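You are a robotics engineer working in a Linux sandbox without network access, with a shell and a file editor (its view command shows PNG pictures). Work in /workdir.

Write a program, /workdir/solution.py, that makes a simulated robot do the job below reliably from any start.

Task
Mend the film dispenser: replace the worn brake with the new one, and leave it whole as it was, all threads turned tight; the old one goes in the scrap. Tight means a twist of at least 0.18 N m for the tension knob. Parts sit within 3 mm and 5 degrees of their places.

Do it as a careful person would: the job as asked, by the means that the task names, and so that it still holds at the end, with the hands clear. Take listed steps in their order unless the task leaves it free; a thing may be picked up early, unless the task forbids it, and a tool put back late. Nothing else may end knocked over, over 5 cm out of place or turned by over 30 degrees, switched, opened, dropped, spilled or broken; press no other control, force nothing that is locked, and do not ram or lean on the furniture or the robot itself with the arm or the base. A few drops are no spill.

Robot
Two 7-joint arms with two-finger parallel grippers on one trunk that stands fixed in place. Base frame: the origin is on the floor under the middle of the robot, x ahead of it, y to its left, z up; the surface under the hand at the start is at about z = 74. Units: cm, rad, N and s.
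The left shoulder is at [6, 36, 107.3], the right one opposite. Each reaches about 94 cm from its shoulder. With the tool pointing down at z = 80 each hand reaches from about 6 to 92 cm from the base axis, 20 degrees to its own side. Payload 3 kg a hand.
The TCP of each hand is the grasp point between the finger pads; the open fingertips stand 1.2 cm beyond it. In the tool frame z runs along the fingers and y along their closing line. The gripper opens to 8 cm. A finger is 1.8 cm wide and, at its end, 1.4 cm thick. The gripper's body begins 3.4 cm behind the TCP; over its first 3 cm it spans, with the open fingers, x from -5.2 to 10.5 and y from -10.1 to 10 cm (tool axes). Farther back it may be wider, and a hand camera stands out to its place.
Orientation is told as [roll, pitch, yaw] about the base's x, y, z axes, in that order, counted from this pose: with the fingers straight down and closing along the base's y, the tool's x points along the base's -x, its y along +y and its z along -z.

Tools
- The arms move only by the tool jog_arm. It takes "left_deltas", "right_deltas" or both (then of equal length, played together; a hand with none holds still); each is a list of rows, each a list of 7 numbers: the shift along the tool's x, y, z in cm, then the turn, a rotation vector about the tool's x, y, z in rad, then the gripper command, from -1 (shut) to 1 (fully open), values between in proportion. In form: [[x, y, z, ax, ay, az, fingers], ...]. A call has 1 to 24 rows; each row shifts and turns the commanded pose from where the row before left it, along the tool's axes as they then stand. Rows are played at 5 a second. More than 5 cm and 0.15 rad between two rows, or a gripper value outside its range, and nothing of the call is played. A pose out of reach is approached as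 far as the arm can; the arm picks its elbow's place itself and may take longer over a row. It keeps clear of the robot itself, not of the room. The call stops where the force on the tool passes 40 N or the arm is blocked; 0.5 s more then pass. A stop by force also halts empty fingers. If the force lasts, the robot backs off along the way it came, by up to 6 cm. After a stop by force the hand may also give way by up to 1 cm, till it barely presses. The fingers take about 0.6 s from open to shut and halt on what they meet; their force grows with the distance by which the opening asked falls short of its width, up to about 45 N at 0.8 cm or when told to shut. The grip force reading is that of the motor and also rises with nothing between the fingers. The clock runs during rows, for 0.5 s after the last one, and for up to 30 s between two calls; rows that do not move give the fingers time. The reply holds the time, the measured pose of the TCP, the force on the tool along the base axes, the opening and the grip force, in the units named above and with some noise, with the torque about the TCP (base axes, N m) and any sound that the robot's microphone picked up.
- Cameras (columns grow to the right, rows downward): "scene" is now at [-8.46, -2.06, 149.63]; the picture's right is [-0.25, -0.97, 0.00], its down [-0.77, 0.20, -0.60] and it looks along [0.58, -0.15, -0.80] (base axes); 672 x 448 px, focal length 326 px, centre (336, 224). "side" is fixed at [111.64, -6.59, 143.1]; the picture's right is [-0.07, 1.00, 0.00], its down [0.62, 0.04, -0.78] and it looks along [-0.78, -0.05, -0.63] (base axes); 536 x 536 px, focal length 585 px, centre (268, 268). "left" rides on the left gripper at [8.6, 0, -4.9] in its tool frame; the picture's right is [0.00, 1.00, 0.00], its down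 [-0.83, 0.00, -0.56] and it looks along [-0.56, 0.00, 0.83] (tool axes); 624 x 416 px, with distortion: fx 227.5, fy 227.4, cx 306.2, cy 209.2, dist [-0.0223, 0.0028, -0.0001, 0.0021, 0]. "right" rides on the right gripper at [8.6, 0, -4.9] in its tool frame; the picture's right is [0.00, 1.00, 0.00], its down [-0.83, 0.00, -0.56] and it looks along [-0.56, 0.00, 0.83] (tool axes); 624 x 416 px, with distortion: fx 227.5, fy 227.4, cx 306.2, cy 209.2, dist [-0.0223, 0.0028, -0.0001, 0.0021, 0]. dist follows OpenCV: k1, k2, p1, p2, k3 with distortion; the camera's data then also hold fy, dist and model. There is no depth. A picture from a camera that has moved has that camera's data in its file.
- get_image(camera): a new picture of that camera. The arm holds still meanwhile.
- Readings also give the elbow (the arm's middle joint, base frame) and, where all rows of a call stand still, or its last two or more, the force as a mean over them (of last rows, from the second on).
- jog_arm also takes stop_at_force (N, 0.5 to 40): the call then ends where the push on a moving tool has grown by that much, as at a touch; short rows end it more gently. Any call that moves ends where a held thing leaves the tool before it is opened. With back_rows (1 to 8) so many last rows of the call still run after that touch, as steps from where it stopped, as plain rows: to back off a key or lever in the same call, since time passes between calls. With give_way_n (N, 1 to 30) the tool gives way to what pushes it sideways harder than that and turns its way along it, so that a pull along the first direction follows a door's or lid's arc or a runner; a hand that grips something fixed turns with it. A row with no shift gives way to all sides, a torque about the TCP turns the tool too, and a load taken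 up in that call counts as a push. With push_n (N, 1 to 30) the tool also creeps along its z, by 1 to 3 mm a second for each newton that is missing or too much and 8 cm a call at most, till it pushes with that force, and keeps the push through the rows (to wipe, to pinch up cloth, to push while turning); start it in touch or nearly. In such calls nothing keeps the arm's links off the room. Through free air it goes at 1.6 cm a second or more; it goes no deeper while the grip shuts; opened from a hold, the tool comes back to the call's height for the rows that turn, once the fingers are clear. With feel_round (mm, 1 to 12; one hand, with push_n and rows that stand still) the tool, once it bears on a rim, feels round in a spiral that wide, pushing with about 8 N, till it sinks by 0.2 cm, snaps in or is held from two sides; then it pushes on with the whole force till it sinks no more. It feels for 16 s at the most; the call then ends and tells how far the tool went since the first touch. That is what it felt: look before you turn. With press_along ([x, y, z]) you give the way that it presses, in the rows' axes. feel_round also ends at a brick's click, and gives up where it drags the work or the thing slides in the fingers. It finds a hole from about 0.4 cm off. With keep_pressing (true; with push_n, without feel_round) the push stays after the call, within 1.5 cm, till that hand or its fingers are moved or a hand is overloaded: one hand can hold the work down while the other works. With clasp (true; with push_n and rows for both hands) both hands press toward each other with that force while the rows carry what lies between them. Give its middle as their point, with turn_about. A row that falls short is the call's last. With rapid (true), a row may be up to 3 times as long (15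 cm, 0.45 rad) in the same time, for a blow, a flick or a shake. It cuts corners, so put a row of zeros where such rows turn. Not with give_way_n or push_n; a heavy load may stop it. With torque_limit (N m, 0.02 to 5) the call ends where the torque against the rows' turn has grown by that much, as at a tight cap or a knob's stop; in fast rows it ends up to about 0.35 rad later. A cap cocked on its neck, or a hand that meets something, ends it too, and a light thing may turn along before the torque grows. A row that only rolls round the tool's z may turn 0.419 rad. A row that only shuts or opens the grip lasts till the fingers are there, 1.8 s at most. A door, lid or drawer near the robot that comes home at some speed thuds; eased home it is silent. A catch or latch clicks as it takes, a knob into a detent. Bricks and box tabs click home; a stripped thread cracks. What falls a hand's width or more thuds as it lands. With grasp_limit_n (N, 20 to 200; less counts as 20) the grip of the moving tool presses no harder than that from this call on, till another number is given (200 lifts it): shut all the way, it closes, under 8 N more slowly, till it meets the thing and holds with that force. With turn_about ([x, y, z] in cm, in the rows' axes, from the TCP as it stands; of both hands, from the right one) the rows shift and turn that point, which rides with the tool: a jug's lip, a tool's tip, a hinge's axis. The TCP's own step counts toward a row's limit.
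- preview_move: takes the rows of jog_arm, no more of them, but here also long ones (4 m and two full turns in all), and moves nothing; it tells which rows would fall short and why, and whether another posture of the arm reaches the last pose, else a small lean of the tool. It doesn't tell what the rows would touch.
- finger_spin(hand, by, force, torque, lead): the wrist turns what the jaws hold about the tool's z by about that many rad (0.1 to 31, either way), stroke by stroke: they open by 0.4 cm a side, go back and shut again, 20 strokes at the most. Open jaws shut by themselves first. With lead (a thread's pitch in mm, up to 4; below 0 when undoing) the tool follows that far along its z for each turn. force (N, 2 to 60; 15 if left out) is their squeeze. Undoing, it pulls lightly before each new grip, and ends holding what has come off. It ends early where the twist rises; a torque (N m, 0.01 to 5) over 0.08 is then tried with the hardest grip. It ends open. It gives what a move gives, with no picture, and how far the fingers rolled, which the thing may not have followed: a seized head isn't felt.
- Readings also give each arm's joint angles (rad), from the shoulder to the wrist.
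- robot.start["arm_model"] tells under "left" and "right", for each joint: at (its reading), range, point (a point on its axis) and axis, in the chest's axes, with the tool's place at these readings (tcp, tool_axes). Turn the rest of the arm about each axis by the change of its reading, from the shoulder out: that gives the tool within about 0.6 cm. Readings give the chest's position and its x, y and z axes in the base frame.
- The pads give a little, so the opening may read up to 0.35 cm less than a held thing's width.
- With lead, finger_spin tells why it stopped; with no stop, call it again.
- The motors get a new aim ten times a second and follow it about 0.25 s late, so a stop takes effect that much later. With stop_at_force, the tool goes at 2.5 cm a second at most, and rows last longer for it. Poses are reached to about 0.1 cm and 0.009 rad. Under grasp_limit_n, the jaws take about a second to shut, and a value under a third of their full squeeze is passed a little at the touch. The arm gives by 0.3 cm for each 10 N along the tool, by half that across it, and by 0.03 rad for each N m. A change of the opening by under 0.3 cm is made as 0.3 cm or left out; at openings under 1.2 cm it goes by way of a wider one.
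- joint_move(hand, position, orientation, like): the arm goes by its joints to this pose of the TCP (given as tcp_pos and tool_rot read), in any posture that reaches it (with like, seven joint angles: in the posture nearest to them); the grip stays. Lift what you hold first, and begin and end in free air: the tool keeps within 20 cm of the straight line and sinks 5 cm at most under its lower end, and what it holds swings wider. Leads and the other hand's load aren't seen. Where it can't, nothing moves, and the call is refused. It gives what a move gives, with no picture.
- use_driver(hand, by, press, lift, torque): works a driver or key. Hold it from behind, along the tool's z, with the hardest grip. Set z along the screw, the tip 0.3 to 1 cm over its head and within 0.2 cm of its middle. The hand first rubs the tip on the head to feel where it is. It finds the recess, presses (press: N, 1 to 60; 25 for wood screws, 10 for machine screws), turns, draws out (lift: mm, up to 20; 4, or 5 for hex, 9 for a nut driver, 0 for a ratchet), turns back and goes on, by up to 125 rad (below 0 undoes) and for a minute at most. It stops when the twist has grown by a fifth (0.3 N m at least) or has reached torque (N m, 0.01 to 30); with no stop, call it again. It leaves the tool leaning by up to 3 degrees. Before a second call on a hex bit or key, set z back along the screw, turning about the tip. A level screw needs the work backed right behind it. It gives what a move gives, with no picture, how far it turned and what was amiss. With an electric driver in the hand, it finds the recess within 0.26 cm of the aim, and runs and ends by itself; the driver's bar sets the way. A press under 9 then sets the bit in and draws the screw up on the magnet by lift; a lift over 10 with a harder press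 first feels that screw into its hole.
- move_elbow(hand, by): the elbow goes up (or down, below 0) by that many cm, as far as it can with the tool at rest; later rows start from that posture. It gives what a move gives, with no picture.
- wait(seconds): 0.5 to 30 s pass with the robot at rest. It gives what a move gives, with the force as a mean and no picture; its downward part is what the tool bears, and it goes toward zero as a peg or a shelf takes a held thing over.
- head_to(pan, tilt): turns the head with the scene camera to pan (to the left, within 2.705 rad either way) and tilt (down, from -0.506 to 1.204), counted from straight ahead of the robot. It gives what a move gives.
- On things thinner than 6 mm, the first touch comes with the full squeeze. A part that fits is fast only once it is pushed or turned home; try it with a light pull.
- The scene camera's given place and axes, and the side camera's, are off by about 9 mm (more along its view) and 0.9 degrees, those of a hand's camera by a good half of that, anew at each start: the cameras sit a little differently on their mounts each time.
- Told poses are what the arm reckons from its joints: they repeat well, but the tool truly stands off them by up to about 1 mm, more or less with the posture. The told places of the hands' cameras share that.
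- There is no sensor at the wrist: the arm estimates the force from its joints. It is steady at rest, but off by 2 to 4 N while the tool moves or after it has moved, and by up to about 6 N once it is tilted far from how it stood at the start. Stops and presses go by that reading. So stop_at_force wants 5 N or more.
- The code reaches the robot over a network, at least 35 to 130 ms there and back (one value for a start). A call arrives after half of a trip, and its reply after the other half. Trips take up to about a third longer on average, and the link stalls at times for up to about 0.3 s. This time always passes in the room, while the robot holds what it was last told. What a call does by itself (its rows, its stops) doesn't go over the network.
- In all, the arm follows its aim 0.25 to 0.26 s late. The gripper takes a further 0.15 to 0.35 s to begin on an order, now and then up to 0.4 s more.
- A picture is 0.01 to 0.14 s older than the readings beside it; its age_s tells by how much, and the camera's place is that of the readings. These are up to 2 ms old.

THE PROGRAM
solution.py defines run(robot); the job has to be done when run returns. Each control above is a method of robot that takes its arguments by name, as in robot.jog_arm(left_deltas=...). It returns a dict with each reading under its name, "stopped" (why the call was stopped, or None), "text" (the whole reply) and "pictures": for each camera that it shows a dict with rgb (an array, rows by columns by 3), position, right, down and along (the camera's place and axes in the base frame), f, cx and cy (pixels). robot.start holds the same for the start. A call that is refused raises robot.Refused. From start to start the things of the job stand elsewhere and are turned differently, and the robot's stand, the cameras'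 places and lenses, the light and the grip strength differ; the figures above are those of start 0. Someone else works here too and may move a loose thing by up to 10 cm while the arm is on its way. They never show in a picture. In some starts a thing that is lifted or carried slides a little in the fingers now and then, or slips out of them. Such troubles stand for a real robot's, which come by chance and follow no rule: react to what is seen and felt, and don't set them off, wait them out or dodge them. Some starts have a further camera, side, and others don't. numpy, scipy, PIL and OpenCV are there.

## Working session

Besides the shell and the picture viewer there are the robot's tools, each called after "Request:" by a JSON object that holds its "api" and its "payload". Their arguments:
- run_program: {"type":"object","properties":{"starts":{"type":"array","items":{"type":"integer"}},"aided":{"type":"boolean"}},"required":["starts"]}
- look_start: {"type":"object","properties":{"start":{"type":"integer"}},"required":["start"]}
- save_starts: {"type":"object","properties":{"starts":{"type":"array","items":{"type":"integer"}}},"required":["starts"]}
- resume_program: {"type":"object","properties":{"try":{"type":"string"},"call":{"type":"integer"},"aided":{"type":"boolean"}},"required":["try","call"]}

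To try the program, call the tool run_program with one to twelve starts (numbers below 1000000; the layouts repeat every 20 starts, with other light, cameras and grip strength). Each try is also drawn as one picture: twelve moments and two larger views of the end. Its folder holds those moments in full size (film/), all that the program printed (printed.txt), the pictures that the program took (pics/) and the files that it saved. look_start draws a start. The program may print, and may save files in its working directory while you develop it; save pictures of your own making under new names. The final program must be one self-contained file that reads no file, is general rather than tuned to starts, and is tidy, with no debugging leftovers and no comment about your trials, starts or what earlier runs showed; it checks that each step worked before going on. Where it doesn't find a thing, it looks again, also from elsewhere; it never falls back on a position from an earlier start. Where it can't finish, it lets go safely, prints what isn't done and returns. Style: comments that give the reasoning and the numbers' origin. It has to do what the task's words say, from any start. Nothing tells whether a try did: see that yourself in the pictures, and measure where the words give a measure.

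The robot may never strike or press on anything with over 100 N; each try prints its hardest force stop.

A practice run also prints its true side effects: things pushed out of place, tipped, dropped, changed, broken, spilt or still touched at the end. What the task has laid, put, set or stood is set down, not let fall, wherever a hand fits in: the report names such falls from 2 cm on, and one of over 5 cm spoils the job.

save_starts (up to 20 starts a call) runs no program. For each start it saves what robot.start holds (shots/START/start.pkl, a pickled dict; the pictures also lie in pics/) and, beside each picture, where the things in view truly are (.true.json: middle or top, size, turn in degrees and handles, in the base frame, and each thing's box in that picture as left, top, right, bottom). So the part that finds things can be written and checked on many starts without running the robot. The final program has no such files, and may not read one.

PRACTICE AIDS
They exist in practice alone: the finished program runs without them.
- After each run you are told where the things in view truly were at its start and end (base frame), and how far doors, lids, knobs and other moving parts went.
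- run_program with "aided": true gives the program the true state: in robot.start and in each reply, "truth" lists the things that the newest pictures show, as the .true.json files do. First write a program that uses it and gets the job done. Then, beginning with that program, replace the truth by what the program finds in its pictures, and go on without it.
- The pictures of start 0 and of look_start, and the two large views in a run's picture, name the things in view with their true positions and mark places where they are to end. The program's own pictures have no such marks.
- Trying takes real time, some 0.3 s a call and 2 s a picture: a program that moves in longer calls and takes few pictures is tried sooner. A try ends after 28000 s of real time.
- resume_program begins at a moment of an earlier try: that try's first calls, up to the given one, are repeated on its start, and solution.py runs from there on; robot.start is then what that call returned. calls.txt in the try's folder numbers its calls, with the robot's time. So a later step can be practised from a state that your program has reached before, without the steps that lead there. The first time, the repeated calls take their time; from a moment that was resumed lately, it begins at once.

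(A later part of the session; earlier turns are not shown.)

```bash
cd /workdir; cat src/d_map.py src/e_hand.py src/f_plan.py
```

```text
# ---------------------------------------------------------------- everything else on the table

class Ground:
    """How high unknown things may stand round the dispenser, in cells of 1 cm.

    It begins as full, up to 30 cm, and each picture carves away what it shows to be free.
    """
    LEVELS = np.array([0, 1, 2, 3, 4, 5, 6, 8, 10, 12, 15, 18, 22, 26, 30], float)
    SPAN = 55

    def __init__(self, middle):
        side = 2 * self.SPAN + 1
        self.middle = middle
        self.cells = middle + grid(np.arange(side) - self.SPAN).reshape(side, side, 3)
        self.height = np.full((side, side), self.LEVELS[-1])
        self.votes = np.zeros((side, side))     # how often a cell was seen bare

    def bare_pixels(self, view, bodies):
        """The pixels that show the table's top: smooth, of the grey that surrounds the stand (give
        or take a soft shadow), and joined to those surroundings."""
        ring = self.middle + np.vstack([radius * circle(60) for radius in (9, 12, 15)])
        ring = view.project(ring[view.first_hit(ring, bodies)[0] < 0])
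        ring = ring[view.inside(ring)]
        chroma, light = cv2.GaussianBlur(view.chroma, (0, 0), 1.5), cv2.GaussianBlur(view.light, (0, 0), 0.8)
        if len(ring) < 30:
            return np.zeros(light.shape, np.uint8)
        grey, bright = np.median(view.sample(chroma, ring), 0), np.median(view.sample(light, ring))
        plain = ((np.linalg.norm(chroma - grey, axis=2) < 0.04) & (np.hypot(*np.gradient(light)) < 0.035)
                 & (light > bright - 0.45) & (light < bright + 0.35))
        plain = cv2.morphologyEx(np.uint8(plain), cv2.MORPH_OPEN, np.ones((3, 3)))
        for body in [*bodies, *view.fingers]:
            corners = view.project(body.contour(view.eye)[0])
            if (corners > -999).all():
                cv2.fillConvexPoly(plain, cv2.convexHull(np.int32(corners)), 0)
        labels = cv2.connectedComponents(plain, connectivity=4)[1]
        hits = np.bincount(labels[tuple(np.int32(ring[:, ::-1].T))], minlength=labels.max() + 1)
        hits[0] = 0
        return cv2.morphologyEx(np.uint8(hits[labels] >= 4), cv2.MORPH_CLOSE, np.ones((3, 3)))

    def carve(self, view, bodies):
        """A ray that reaches the bare table has met nothing on its way."""
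        bare = np.float32(self.bare_pixels(view, bodies))
        free = view.sample(bare, view.project(self.cells + self.LEVELS[:, None, None, None] * UP)) > 0.9
        self.height = np.minimum(self.height, np.where(free, self.LEVELS[:, None, None], np.inf).min(0))
        self.votes += free[0]

    def clear(self, body):
        """Forget what stood where this body is: from now on it is known by itself."""
        self.height[body.gap_to(self.cells) < 2] = 0

    def index(self, points):
        cell = np.clip(np.rint(points - self.middle)[..., :2] + self.SPAN, 0, 2 * self.SPAN)
        return tuple(np.moveaxis(cell.astype(int), -1, 0))

    def is_bare(self, point):
        return self.height[self.index(point)] == 0

    def room(self, bodies):
        """How far each cell is from the nearest thing or the table's edge."""
        gaps = [body.gap_to(self.cells) for body in bodies]
        return np.min([ndimage.distance_transform_edt(self.height == 0), *gaps], 0)

    def obstacles(self, bodies):
        """The likely height of each cell with these bodies on the table, widened by a cell.

        The slanting rays leave a roof over every flat thing, which rises by about 1.3 cm for each
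        cm inward; it is taken off, down to 3 cm. On the robot's side of the table is only air.
        """
        inward = ndimage.distance_transform_edt(self.height > 0)
        height = np.maximum(self.height - 1.3 * inward, np.minimum(self.height, 3))
        table = np.zeros(height.shape, np.uint8)
        cv2.fillConvexPoly(table, cv2.convexHull(np.int32(np.argwhere(self.votes >= 2)[:, ::-1])), 1)
        height[(table == 0) & (self.cells[..., 0] < self.middle[0])] = 0
        for body in bodies:
            tall = (body.contour(self.middle)[0] - self.middle)[:, 2].max()
            height = np.maximum(height, tall * (body.gap_to(self.cells) < 0.7))
        return ndimage.maximum_filter(height, footprint=ndimage.generate_binary_structure(2, 1))

    def clash(self, bodies, points):
        """For each set of points: how deep they lie in obstacles (plus 5 mm), summed, in cm."""
        height = self.obstacles(bodies)[self.index(points)]
        return (np.clip(height + 0.5 - (points[..., 2] - self.middle[2]), 0, 4) * (height > 0)).sum(-1)


# ---------------------------------------------------------------- the arm

class Hand:
    """One arm. A pose is (position, [roll, pitch, yaw]). The hand keeps the commanded pose, from
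    which jog_arm's rows count; its yaw is not wrapped, so that it tells how the wrist is wound."""

    def __init__(self, robot, side):
        self.robot, self.side, self.readings = robot, side, {}
        self.note(robot.start)
        joints = self.readings[side + '_joint angles']
        self.angles = np.array([0, 0, joints[0] + joints[2] - joints[6]])   # the upright joints
        self.opening, self.held_width = 8.0, None
        self.follow()

    def note(self, reply):
        self.readings.update(reply)
        self.at = np.array(self.readings[self.side + '_tcp_pos'], float)
        self.axes = tool_axes(self.readings[self.side + '_tool_rot'])
        self.twist = self.readings[self.side + '_wrist_torque'][2]
        self.width = self.readings[self.side + '_gripper_width']

    def call(self, name, **arguments):
        try:
            reply = getattr(self.robot, name)(**arguments)
        except self.robot.Refused as refusal:
            raise Trouble('%s was refused: %s' % (name, refusal))
        self.note(reply)
        # On a held part the opening changes by no more than the pads give, 3.5 mm.
        if self.held_width and (self.width < self.held_width - 0.7 or 'left the tool' in str(reply.get('stopped'))):
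            self.held_width = None
            self.follow()
            raise Dropped('the part slipped out of the fingers')
        return reply

    def follow(self):
        """Take the measured pose for the commanded one, as the robot does after a stop."""
        angles = np.array(self.readings[self.side + '_tool_rot'], float)
        angles[2] += 2 * np.pi * np.round((self.angles[2] - angles[2]) / (2 * np.pi))
        self.pos, self.angles = self.at.copy(), angles

    def poses(self, way, step, twist):
        """The way (a list of poses) from the commanded pose on, in steps no longer than these."""
        poses = [(self.pos, self.angles)]
        for pos, angles in way:
            pos0, angles0 = poses[-1]
            length = max(np.linalg.norm(pos - pos0) / step, np.linalg.norm(angles - angles0) / twist)
            count = int(np.ceil(length - 1e-3))
            poses += [(pos0 + (pos - pos0) * k / count, angles0 + (angles - angles0) * k / count)
                      for k in range(1, count + 1)]
        return poses

    def rows(self, poses):
        fingers = float(np.clip(self.opening / 4 - 1, -1, 1))
        rows = []
        for (pos0, angles0), (pos, angles) in zip(poses, poses[1:]):
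            axes = tool_axes(angles0)
            rotation = Rotation.from_matrix(axes.T @ tool_axes(angles)).as_rotvec()
            rows.append([*map(float, (pos - pos0) @ axes), *map(float, rotation), fingers])
        return rows

    def play(self, poses, **options):
        """Jog through the poses, 24 rows to a call. Returns why the arm was stopped, or None."""
        rows = self.rows(poses)
        for first in range(0, len(rows), 24):
            reply = self.call('jog_arm', **{self.side + '_deltas': rows[first:first + 24]}, **options)
            if reply['stopped']:
                return reply['stopped']
        self.pos, self.angles = poses[-1]
        return None

    def can_follow(self, way):
        rows = self.rows(self.poses(way, 25, 0.6))[:24]
        return not rows or 'fall short' not in self.call('preview_move', **{self.side + '_deltas': rows})['text']

    def move(self, way, step=4.5, twist=0.35, opening=None):
        """Go along the way through free air, after setting the opening if one is given."""
        poses = self.poses(way, step, twist)
        if opening is not None:
            self.opening = opening
            poses.insert(0, poses[0])   # a row that stands still lasts till the fingers are there
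        stopped = self.play(poses, rapid=twist > 0.15)
        # Press and pull bend the arm by a few mm; more than 1.2 cm or 0.1 rad is a miss.
        if stopped or np.linalg.norm(self.at - self.pos) > 1.2 or np.trace(self.axes.T @ tool_axes(self.angles)) < 2.99:
            self.follow()
            raise Trouble('the arm did not reach its pose (%s)' % (stopped or 'out of reach'))

    def settle(self, pos, angles):
        """Go to a pose close by, counting from the measured one, till it is within 0.8 mm."""
        for _ in range(3):
            self.follow()
            self.move([(pos, angles)], 1.5, 0.08)
            if np.linalg.norm(self.at - pos) < 0.08:
                break

    def rise(self, by):
        self.move([(self.pos + by * UP, self.angles)], 2.5, 0.1)

    def feel(self, height, limit, slack):
        """Go straight up or down to this height of the TCP, unless the push grows by limit.
        True if the hand came within slack of it; from just before there it goes at half speed.

        The force is only an estimate, and a part rubs on the rod, so after an early stop the hand
        tries again as long as that gets it any further.
        """
        while True:
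            left = abs(height - self.at[2])
            end = np.array([*self.pos[:2], height])
            slow = end + np.clip(self.pos - end, -slack - 0.7, slack + 0.7)
            poses = self.poses([(slow, self.angles)], 0.5, 0.1)
            poses += [(pos, self.angles) for pos in np.linspace(slow, end, int(4 * abs(slow - end)[2]) + 2)[1:]]
            if not self.play(poses, stop_at_force=limit):
                return abs(height - self.at[2]) < slack + 0.3
            self.pos = np.array([*end[:2], self.at[2]])
            if not slack < abs(height - self.at[2]) < left - 0.3:
                return abs(height - self.at[2]) <= slack

    def grip(self, opening):
        self.held_width = None
        self.move([], twist=0.1, opening=opening)


# ---------------------------------------------------------------- grips and poses

SHOULDER = np.array([6.0, -36.0, 107.3])    # the right one, as given
UPPER_ARM, FOREARM = 32.7, 39.3             # from the arm model


def grip_of(kind, height, pitch=0.0, ahead=0.0):
    """An upright part in the tool's frame, with the TCP this high above its underside."""
    return Body(kind, [-ahead, 0, -height]).seen_from(0 * UP, tool_axes([0, pitch, 0]))


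# Knob, hub and roll are taken from above: the knob with the fingertips 5 mm over the hub, the hub
# with them just over the roll, the roll as deep as the rod's tip lets the palm come. A brake sits
# 10 cm under the rod's tip, so it is taken by its boss from the side. There the pitch has little
# play: with more the gripper's body meets the table, with less the camera meets the rod's tip.
GRIP = {KNOB: grip_of(KNOB, 1.75), HUB: grip_of(HUB, 3.35), ROLL: grip_of(ROLL, 9.5),
        WORN: grip_of(WORN, 3.0, 1.13, 0.7), NEW: grip_of(NEW, 3.0, 1.13, 0.7)}


def width_of(grip):
    return grip.kind.width_at(-grip.foot @ grip.axis)


def hand_points(opening):
    """Points on the outside of the hand, in the tool's frame, after the gripper's given sizes."""
    fingers = [(x, side * (opening / 2 + out), z) for x in (-0.9, 0.9) for side in (-1, 1)
               for out, z in ((0, 1.2), (1.4, 1.2), (2.2, -1.5))]
    palm = [(x, y, z) for y in range(-10, 11, 2) for x, z in ((-2, -3.5), (2, -3.5), (-3, -7), (3, -7))]
    plug = [(-5.2, y, z) for y in (-1.5, 0, 1.5) for z in (-4.5, -6.5, -8.4)]
    camera = [(x, y, z) for y in (-2, 2) for x, z in ((5, -7), (7.5, -6), (10.5, -4.2), (11.5, -6))]
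    wrist = [(x, y, z) for x, y, _ in 4.8 * circle(8) for z in (-12, -16, -21)]
    return np.array(fingers + palm + plug + camera + wrist, float)


def wrist_and_elbow(pose):
    """The arm keeps its elbow as high as it can. The wrist's joint lies 21 cm behind the TCP and
    8.8 cm off the tool's axis, toward the elbow (arm model)."""
    along = tool_axes(pose[1])[:, 2]
    wrist = flange = pose[0] - 21 * along
    for _ in range(2):
        reach, toward = np.linalg.norm(wrist - SHOULDER), unit(wrist - SHOULDER)
        foot = min((UPPER_ARM ** 2 - FOREARM ** 2 + reach ** 2) / (2 * reach), UPPER_ARM)
        elbow = SHOULDER + foot * toward + np.sqrt(max(UPPER_ARM ** 2 - foot ** 2, 0)) * unit(UP - toward * toward[2])
        wrist = flange + 8.8 * unit(elbow - flange - along * ((elbow - flange) @ along))
    return wrist, elbow


def arm_points(pose, points):
    """These points of the tool's frame, and the underside of wrist and forearm, at this pose."""
    wrist, elbow = wrist_and_elbow(pose)
    belly = np.vstack([-6.5 * UP, 5 * circle(6) - 5 * UP, 9.5 * circle(10) - 2 * UP])
    forearm = [belly + wrist + along * unit(elbow - wrist) for along in (0, 6, 12)]
    return np.vstack([points @ tool_axes(pose[1]).T + pose[0], *forearm])


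def hangs_down(pitch):
    """How far the hand reaches below its TCP at this pitch."""
    return -(hand_points(8) @ tool_axes([0, pitch, 0])[2]).min()


def upright_pitch(grip):
    x, _, z = FINGERS_DOWN @ grip.axis
    return -np.arctan2(x, z)


def pose_for(grip, spot, yaw, pitch=None):
    """The pose that rests a part, held like this, on the spot: upright, unless a pitch is given."""
    angles = np.array([0, upright_pitch(grip) if pitch is None else pitch, yaw])
    part = grip.moved(0, tool_axes(angles))
    return spot - [*part.middle[:2], part.lowest], angles


def parking_pitch(grip):
    """The pitch that sets a held part down as upright as it can with the hand off the table."""
    for pitch in np.linspace(np.clip(upright_pitch(grip), -0.6, 1.6), 0, 25):
        if pose_for(grip, 0 * UP, 0, pitch)[0][2] > hangs_down(pitch) + 0.1:
            break
    return pitch


def bearing(point):
    return np.arctan2(point[1] - SHOULDER[1], point[0] - SHOULDER[0])


def yaws_at(point):
    return bearing(point) + np.radians(np.arange(-175, 200, 7.5))


def strain(pose):
    """0 for a pose that the right arm takes with ease, about 1 near a limit.

    With the fingers down, the last joint's range lets the yaw go from 2.08 under to 3.65 over the
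    bearing, and elbow and reach keep the wrist between 33 and 78 cm from the shoulder. A slanting
    hand has its wrist lower, and a narrower range.
    """
    pos, (_, pitch, yaw) = pose
    twist = yaw - bearing(pos)
    wrist = apart(pos - 21 * tool_axes(pose[1])[:, 2], SHOULDER)
    if pitch < 0.4:
        return max(0, -1.2 - twist, twist - 2.7) / 0.7 + max(0, 38 - wrist) / 7 + max(0, wrist - 74) / 4
    return max(0, abs(twist) - 2.6) / 0.35 + max(0, 44 - wrist) / 14 + max(0, wrist - 66) / 7


def grasps(part, table):
    """Poses that take a part however it lies, and how far from upright each lets it be set down.

    The fingers close level and across its axis, near the end that is to be the top (on a part that
    is upside down: near the one that is). Pitching the hand then turns the part by up to 1.7 rad.
    """
    point = part.at(part.kind.height * (0.88 if part.axis[2] > -0.8 else 0.12))
    yaws = yaws_at(point)
    if abs(part.axis[2]) < 0.9:
        headings = np.arctan2(part.axis[1], part.axis[0]) + np.pi * np.arange(-2, 3)
        yaws = headings[(headings > yaws[0] - 0.1) & (headings < yaws[-1])]
    poses, tilts = [], []
    for pitch in np.arange(-0.6, 1.15, 0.1):
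        # The pads are 1.8 cm wide: they still hold if the table keeps the TCP 6 mm higher.
        higher = max(0, table + 0.2 + hangs_down(pitch) - point[2])
        for yaw in yaws[::1 + len(yaws) // 20] if higher < 0.6 else ():
            poses.append((point + higher * UP, np.array([0, pitch, yaw])))
            grip = part.seen_from(poses[-1][0], tool_axes(poses[-1][1]))
            tilts.append(abs(upright_pitch(grip) - parking_pitch(grip)))
    return poses, np.array(tilts)
```

```bash
cd /workdir; sed -n 1,345p src/g_job.py
```

```text
# ---------------------------------------------------------------- keeping track of things

class Bench:
    """What is where, and how the right hand gets about to see it."""

    def __init__(self, robot):
        self.robot = robot
        self.hand = Hand(robot, 'right')
        self.mount = np.zeros(6)
        self.ground = self.stand = None
        self.on_rod = [WORN, ROLL, HUB, KNOB]
        self.loose = {}             # the bodies on the table, by kind
        self.strays = {}            # the kinds to be looked for, each with the place to begin at
        self.held = None            # the body in the fingers, in the tool's frame
        self.hub_in_roll = True

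    def with_hub(self, body):
        return [body, hub_in(body)] if body.kind is ROLL and self.hub_in_roll else [body]

    def bodies(self, but=()):
        loose = [b for kind, body in self.loose.items() if kind not in but for b in self.with_hub(body)]
        return [b for b in stack(self.stand, self.on_rod) if b.kind not in but] + loose

    def carried(self):
        return self.with_hub(self.held.moved(self.hand.at, self.hand.axes)) if self.held else []

    def body_of(self, kind):
        return Body(kind, self.stand + SEAT[kind] * UP) if kind in self.on_rod else self.loose[kind]

    def stands(self, body):
        """Whether the body is upright on the table itself."""
        return body.axis[2] > 0.98 and abs(body.foot[2] - self.stand[2]) < 0.35

    def support(self, point):
        """The spot under this point: on the table, the stand's dome or the tray's floor."""
        height = np.interp(apart(point, self.stand), [WORN.radius, DISC.radius], [SEAT[WORN], DISC.height], right=0)
        if TRAY in self.loose and self.loose[TRAY].gap_to(point) < 0:
            height = TRAY_FLOOR
        return np.array([*point[:2], self.stand[2] + height])

    # ---- getting about

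    def costs(self, poses, opening, but=()):
        """What speaks against each pose. Under 0.5 it is comfortable; a touch alone makes about 1."""
        points = hand_points(opening)
        clash = self.ground.clash(self.bodies(but), np.array([arm_points(pose, points) for pose in poses]))
        return clash / 3 + np.array([strain(pose) for pose in poses]) ** 2

    def options(self, grip, spot, opening, but=(), pitch=None):
        """The poses all round that rest a part, held like this, on the spot, and their costs.
        Each takes on some of its neighbours' cost, so the middle of a gap wins over its edge."""
        poses = [pose_for(grip, spot, yaw, pitch) for yaw in yaws_at(spot)]
        costs = self.costs(poses, opening, but)
        return poses, np.convolve(np.pad(np.minimum(costs, 5), 1, 'edge'), [0.15, 0, 0.15], 'valid') + costs

    def route(self, goal, plumb):
        """Up, across and down to the goal, 1.5 cm over all that is between. With plumb the fingers
        point down on the way across, which keeps the wrist from turning over."""
        hand, points = self.hand, hand_points(8)
        if self.held:
            rim = self.held.kind.radius * np.vstack([circle(8), [0, 0, 0]]) @ self.held.axes.T
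            points = np.vstack([points, rim + self.held.foot, rim + self.held.at(self.held.kind.height)])
        top = max(hand.pos[2], goal[0][2])
        while True:
            way = [(np.array([*pos[:2], top]), angles) for pos, angles in ((hand.pos, hand.angles), goal)]
            if plumb:
                way[1:1] = [(pos, UP * np.clip(angles[2], bearing(pos) - 1.7, bearing(pos) + 3.3)) for pos, angles in way]
            swept = np.array([arm_points(p, points) for p in hand.poses(way, 1.5, 0.1) if p[0][2] > top - 0.01])
            if top > self.stand[2] + 31 or not self.ground.clash(self.bodies(), swept - 1.0 * UP).any():
                return [*way, goal]
            top += 2

    def travel(self, poses, costs, rise, back=0.0):
        """Go to hover over the cheapest of the poses that the arm can take, and return that pose.
        The pose is tried with a margin, for it will be corrected once the hand has had a look."""
        hand = self.hand
        costs = costs + 0.06 * np.array([abs(angles[2] - hand.angles[2]) for _, angles in poses])
        for k in np.argsort(costs)[:12]:
            pos, angles = poses[k]
            margin = [(pos - 0.5 * UP + off * level(bearing(pos)), angles + 0.1 * off * UP) for off in (-1, 1)]
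            for plumb in (False, True):
                way = self.route((pos + rise * UP + back * level(angles[2]), angles), plumb)
                if hand.can_follow(way + margin):
                    hand.move(way, *((3.0, 0.2) if self.held else ()))
                    return poses[k]
        raise Trouble('the arm finds no way to a place')

    # ---- looking

    def look(self):
        hand = self.hand
        picture = hand.call('get_image', camera='right')['pictures']['right']
        fingers = [Body(FINGER, hand.at + side * (hand.width / 2 + 0.8) * hand.axes[:, 1], hand.axes) for side in (-1, 1)]
        view = View(picture, self.mount, fingers)
        if self.ground:
            self.ground.carve(view, self.bodies() + self.carried())
        return view

    def look_at(self, spot, twists, height=14):
        """Slanting views of a spot, one for each twist (the yaw, counted from the spot's bearing).
        With the hand 8 cm back, the camera sees it from about 40 degrees."""
        views = []
        for twist in sorted(twists, key=lambda twist: abs(bearing(spot) + twist - self.hand.angles[2])):
            poses = [(spot - back * level(yaw) + (height + more) * UP, yaw * UP)
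                     for yaw in yaws_at(spot)[::2] for back, more in ((8, 0), (8, 7), (0, 0), (16, 14))]
            wish = [abs(angles[2] - bearing(spot) - twist) + 0.05 * abs(apart(pos, spot) - 8) + 0.02 * pos[2]
                    for pos, angles in poses]
            self.travel(poses, self.costs(poses, 8) + wish, 0)
            views.append(self.look())
        return views

    def find_stand(self):
        """The stand in the head's picture: a blue disc with the green roll on it. If it isn't
        seen, the arm gets out of the way and the head looks elsewhere."""
        for pan in (None, 0, -0.5, 0.5):
            if pan is not None:
                self.hand.move([(np.array([35, -55, TABLE + 38]), -0.5 * UP)])
                self.hand.call('head_to', pan=pan, tilt=0.85)
            view = View(self.hand.call('get_image', camera='scene')['pictures']['scene'])
            disc, score = locate(view, [Body(DISC, [55, -5, TABLE])], 45)
            if score > 0.45:
                bodies = stack(disc.foot, [KNOB, HUB, ROLL])
                if view.contrast(bodies[-1], bodies[:-1])[0] > 0.35:
                    return view, disc.foot
        raise Trouble('the dispenser was not found')

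    def survey(self):
        """Look at the dispenser from all round: that calibrates the hand's camera, places the
        stand to a millimetre, and maps the table."""
        hand, left = self.hand, Hand(self.robot, 'left')
        left.move([(np.array([28, 62, TABLE + 40]), left.angles)])      # out of sight and reach
        overview, rough = self.find_stand()
        ahead, views = bearing(rough), []
        slant = -2.1 if apart(rough, SHOULDER) > 62 else -1.5           # keeps the wrist in reach
        for out, aside, height, pitch, twist in (
                (-6, -6, 32, 0, 0), (-7, 0, 31, 0, 2.8), (0, 0, 22, 0, 2.8), (0, 0, 22, 0, 1.2),
                (-3, 4, 30, 0, -1.4), (0, 0, 25, 0.8, slant), (0, 0, 23, 0, -0.4)):
            pos = rough + out * level(ahead) + aside * level(ahead + np.pi / 2) + height * UP
            way = [(pos, np.array([0, pitch, ahead + twist]))]
            if hand.can_follow(way):
                hand.move(way)
                views.append(self.look())
        self.calibrate(views, rough)
        overview.remount(np.r_[(self.stand - rough) @ overview.told_axes, 0, 0, 0])
        self.ground = Ground(self.stand)
        for view in (overview, *views):
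            self.ground.carve(view, self.bodies())
        self.ground.clear(Body(DISC, self.stand))
        for kind, poses in ((NEW, [Body(NEW, self.stand)]), (TRAY, ways_to_rest(TRAY, self.stand))):
            sightings = [locate(view, poses, 33, self.bodies()) for view in (overview, *views[::4])]
            body, score = max(sightings, key=lambda s: s[1])
            if score > 0.45:
                self.loose[kind] = body
                self.ground.clear(body)
            else:
                self.strays[kind] = self.stand

    def calibrate(self, views, rough):
        """The dispenser is its own target: one place for it and one mount must fit all views."""
        if len(views) < 4:
            raise Trouble('the dispenser is out of reach')
        shift, mount = (1, 1, 0.3), [0.6] * 3 + [0.01] * 3      # the told errors: 6 mm, half a degree
        discs = [locate(view, [Body(DISC, rough)], 6, slack=1)[0] for view in views]
        middle = np.median([rough] + [disc.foot for disc in discs if disc], 0)
        bodies = stack(np.array([*middle[:2], rough[2]]), [ROLL, HUB, KNOB])
        (disc,), _ = fit(views, bodies[:1], shift, mount=mount, others=bodies[1:], reaches=(20, 12, 8))
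        bodies, _ = fit(views, stack(disc.foot, [ROLL, HUB, KNOB]), shift, mount=mount, reaches=(8, 5))
        bodies[-1] = spun(views, bodies[-1], bodies[:-1])
        bodies, quality = fit(views, bodies, shift, mount=mount)
        if quality < 0.55:
            raise Trouble('the dispenser could not be measured')
        self.mount, self.stand = views[0].mount, bodies[0].foot

    def measure_stand(self, view):
        """Place the stand anew; True if it has stayed within 1.5 cm. The knob is left out of the
        fit, since its height and its lobes change."""
        kinds = [kind for kind in self.on_rod if kind is not KNOB]
        disc, score = locate(view, [Body(DISC, self.stand)], 12, self.bodies(but=(DISC,)) + self.carried())
        if score < 0.3:
            raise Trouble('the stand was lost from sight')
        before, self.stand = self.stand, np.array([*disc.foot[:2], self.stand[2]])
        others = self.bodies(but=(DISC, ROD, *kinds)) + self.carried()
        bodies, _ = fit([view], stack(self.stand, kinds), (0.5, 0.5, 0.05), others=others)
        self.stand = np.array([*bodies[0].foot[:2], self.stand[2]])
        return apart(self.stand, before) < 1.5

    def measure_loose(self, kind, view):
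        """Place a loose part anew, up to 12 cm from where it was; True if within 1.5 cm."""
        last = self.loose[kind]
        others = self.bodies(but=(kind, TRAY)) + self.carried() + self.with_hub(last)[1:]
        body, score = locate(view, ways_to_rest(TRAY, last.foot) if kind is TRAY else [last], 12, others)
        if score < 0.3:
            self.lose(kind, last.middle)
            raise Trouble('the %s is not where it was' % kind.name)
        if len(self.with_hub(body)) > 1:    # the glossy roll's own outline is faint
            body = fit([view], self.with_hub(body), (0.3, 0.3, 0.05), others=others[:-1], reaches=(4, 2, 2))[0][0]
        body.foot[2] = last.foot[2]
        self.loose[kind] = body
        return apart(body.foot, last.foot) < 1.5

    def measure_held(self, view):
        """Place the part between the fingers anew; False if it has turned in them.

        The pads let it slide along x and z and turn about y only. On a short part a tilt under
        7 degrees is within the fit's error, so there the axis is kept as it was taken.
        """
        shift, tilt, axes = (0.4, 0.02, 0.4), (0, 0.1, 0), self.hand.axes
        taken = self.carried()
        bodies, _ = fit([view], taken, shift, tilt, axes, reaches=(14, 8, 5, 3))
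        straight = bodies[0].axis @ taken[0].axis > np.cos(0.12)
        if straight and self.held.kind is not ROLL:
            bodies, tilt = [taken[0].moved(bodies[0].middle - taken[0].middle)], (0, 0, 0)
        if self.held.kind is KNOB:
            bodies = [spun([view], bodies[0])]
        bodies, _ = fit([view], bodies, shift, tilt, axes, reaches=(4, 3, 2, 2))
        self.held = bodies[0].seen_from(self.hand.at, axes)
        return straight

    # ---- finding what has gone astray

    def lose(self, kind, near):
        self.loose.pop(kind, None)
        self.strays[kind] = np.array([*near[:2], self.stand[2]])

    def inspect(self, kind, spot):
        """How a part lies within 2.5 cm of this spot, from three sides: body, score and views."""
        spot = self.support(spot)
        views = self.look_at(spot, (-1.0, 0.8, 2.6))
        others, shifts = self.bodies(but=(TRAY,)), grid(np.arange(-2.5, 2.6, 0.5))
        guesses = []
        for pose in ways_to_rest(kind, spot):
            scores = sum(view.contrast(pose, others, shifts) for view in views)
            guesses.append((pose.moved(shifts[scores.argmax()]), scores.max()))
        results = []
        for guess, _ in guesses[:2] + sorted(guesses[2:], key=lambda g: -g[1])[:4]:
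            body, score = refine(views, guess, [0.5] * 3, [0.15 * (kind is not TRAY)] * 2 + [0.15], others)
            # Ways of lying that look alike differ in height, so one that floats counts less.
            floating = body.lowest - self.support(body.middle)[2]
            results.append((body, score * (0.6 + 0.4 * np.exp(-(floating / 0.4) ** 2)), views))
        return max(results, key=lambda r: r[1])

    def candidates(self, kind, near):
        """Spots where the part may be: that place itself, then what shows of its colour from high
        above it, and from four more places. What lies where the table was bare comes first."""
        yield near
        ahead = level(bearing(near))
        for centre in (near, *(near + 22 * turn(UP * angle) @ ahead for angle in (-1.6, 1.6, 3.1, 0))):
            centre = centre + level(bearing(centre)) * (np.clip(apart(centre, SHOULDER), 42, 70) - apart(centre, SHOULDER))
            found = [f for view in self.look_at(centre, (-0.8, 2.4), 28)
                     for f in search(view, ways_to_rest(kind, centre), 36, self.bodies(but=(TRAY,)), 4)]
            tried = []
            for body, _ in sorted(found, key=lambda f: -f[1] - 0.4 * self.ground.is_bare(f[0].middle)):
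                if len(tried) < 3 and apart(body.middle, SHOULDER) < 88 and all(apart(body.middle, t) > 3 for t in tried):
                    tried.append(body.middle)
                    yield body.middle

    def has_fallen_home(self, kind):
        """Whether a part that was let go over the rod has slid down it."""
        view, = self.look_at(self.stand + 8 * UP, [np.clip(self.hand.angles[2] - bearing(self.stand), -1, 2.6)])
        self.measure_stand(view)
        seat = Body(kind, self.stand + (SEAT[kind] + THREAD * (kind is KNOB)) * UP)
        body, score = refine([view], seat, (0.3, 0.3, 0.05), (0, 0, 0), self.bodies() + self.with_hub(seat)[1:])
        return score > 0.3 and apart(body.foot, self.stand) < 0.5

    def recover(self, kind):
        """Find a stray part, and note how it lies."""
        near = self.strays[kind]
        if kind is not TRAY and apart(near, self.stand) < 3 and self.has_fallen_home(kind):
            self.on_rod += [b.kind for b in self.with_hub(Body(kind, near))]
            self.hub_in_roll |= kind is HUB
            del self.strays[kind]
            return
        for spot in self.candidates(kind, near):
            body, score, views = self.inspect(kind, spot)
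            if score > 0.35:
                break
        else:
            raise Trouble('the %s is nowhere to be seen' % kind.name)
        del self.strays[kind]
        if kind is ROLL:
            body = self.sort_out_hub(body, views)
        if self.stands(body):
            body = type(body)(kind, [*body.foot[:2], self.stand[2]], turn(UP * np.arctan2(*body.axes[1::-1, 0])))
        self.loose[kind] = body
        self.ground.clear(body)

    def sort_out_hub(self, roll, views):
        """The roll with its top at the end that holds the hub; if none does, the hub has strayed."""
        ends = sorted([roll, roll.reversed()], key=lambda end: -end.axis[2])[:1 if abs(roll.axis[2]) > 0.5 else 2]
        if not self.hub_in_roll:
            return ends[0]
        scores = [refine(views, hub_in(end), [0.2] * 3, (0, 0, 0), [end, *self.bodies()])[1] for end in ends]
        if max(scores) < 0.2:
            self.hub_in_roll = False
            self.lose(HUB, roll.middle)
        return ends[np.argmax(scores)]


# ---------------------------------------------------------------- the job

class Job(Bench):
    TIGHT = 0.3     # N m: the 0.18 asked for, and a margin for the arm's estimate of torques

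    def __init__(self, robot):
        super().__init__(robot)
        self.well_held = False      # the part is held upright and by its own grip, fit for the rod
        self.undone = 0.0           # how far the knob was turned to get it off, rad
        self.threaded = self.tight = self.checked = False

    def scrapped(self):
        return WORN in self.loose and TRAY in self.loose and self.loose[TRAY].gap_to(self.loose[WORN].middle) < -1.5

    def wanted(self):
        """The part that goes onto the rod next, once the worn brake is off it."""
        missing = [kind for kind in (NEW, ROLL, HUB, KNOB) if kind not in self.on_rod]
        return missing[0] if missing and WORN not in self.on_rod else None

    # ---- taking

    def approach(self, kind):
        """Put the open fingers round a part, after a last look at it from just above, in case it
        was moved meanwhile. Returns whether that is the part's own grip."""
        hand, on_rod = self.hand, kind in self.on_rod
        but = (DISC, ROD, *self.on_rod) if on_rod else (kind,)
        for _ in range(4):
            part = self.body_of(kind)
            poses, costs = self.options(GRIP[kind], part.foot, width_of(GRIP[kind]) + 2.5, but)
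            own_grip = on_rod or (self.stands(part) and costs.min() < 2)
            if not own_grip:
                poses, tilts = grasps(part, self.stand[2])
                costs = self.costs(poses, 2 * kind.radius + 2, but) + 2 * np.maximum(tilts - 0.2, 0)
                costs += [0.3 * abs(angles[1]) for _, angles in poses]
            # The camera needs some distance, and the fingers pass 3 cm over the rod's tip.
            rise = max(6.0, self.stand[2] + ROD.height + 3.2 - poses[0][0][2]) if on_rod else 6.0
            hand.opening = 8.0
            pos, angles = self.travel(poses, costs, rise)
            if self.measure_stand(self.look()) if on_rod else self.measure_loose(kind, self.look()):
                break
        else:
            raise Trouble('the %s does not stay in its place' % kind.name)
        found = self.body_of(kind)
        grip = part.seen_from(pos, tool_axes(angles))
        if abs(found.axis[2]) < 0.9:    # lying, it may have rolled round a little
```

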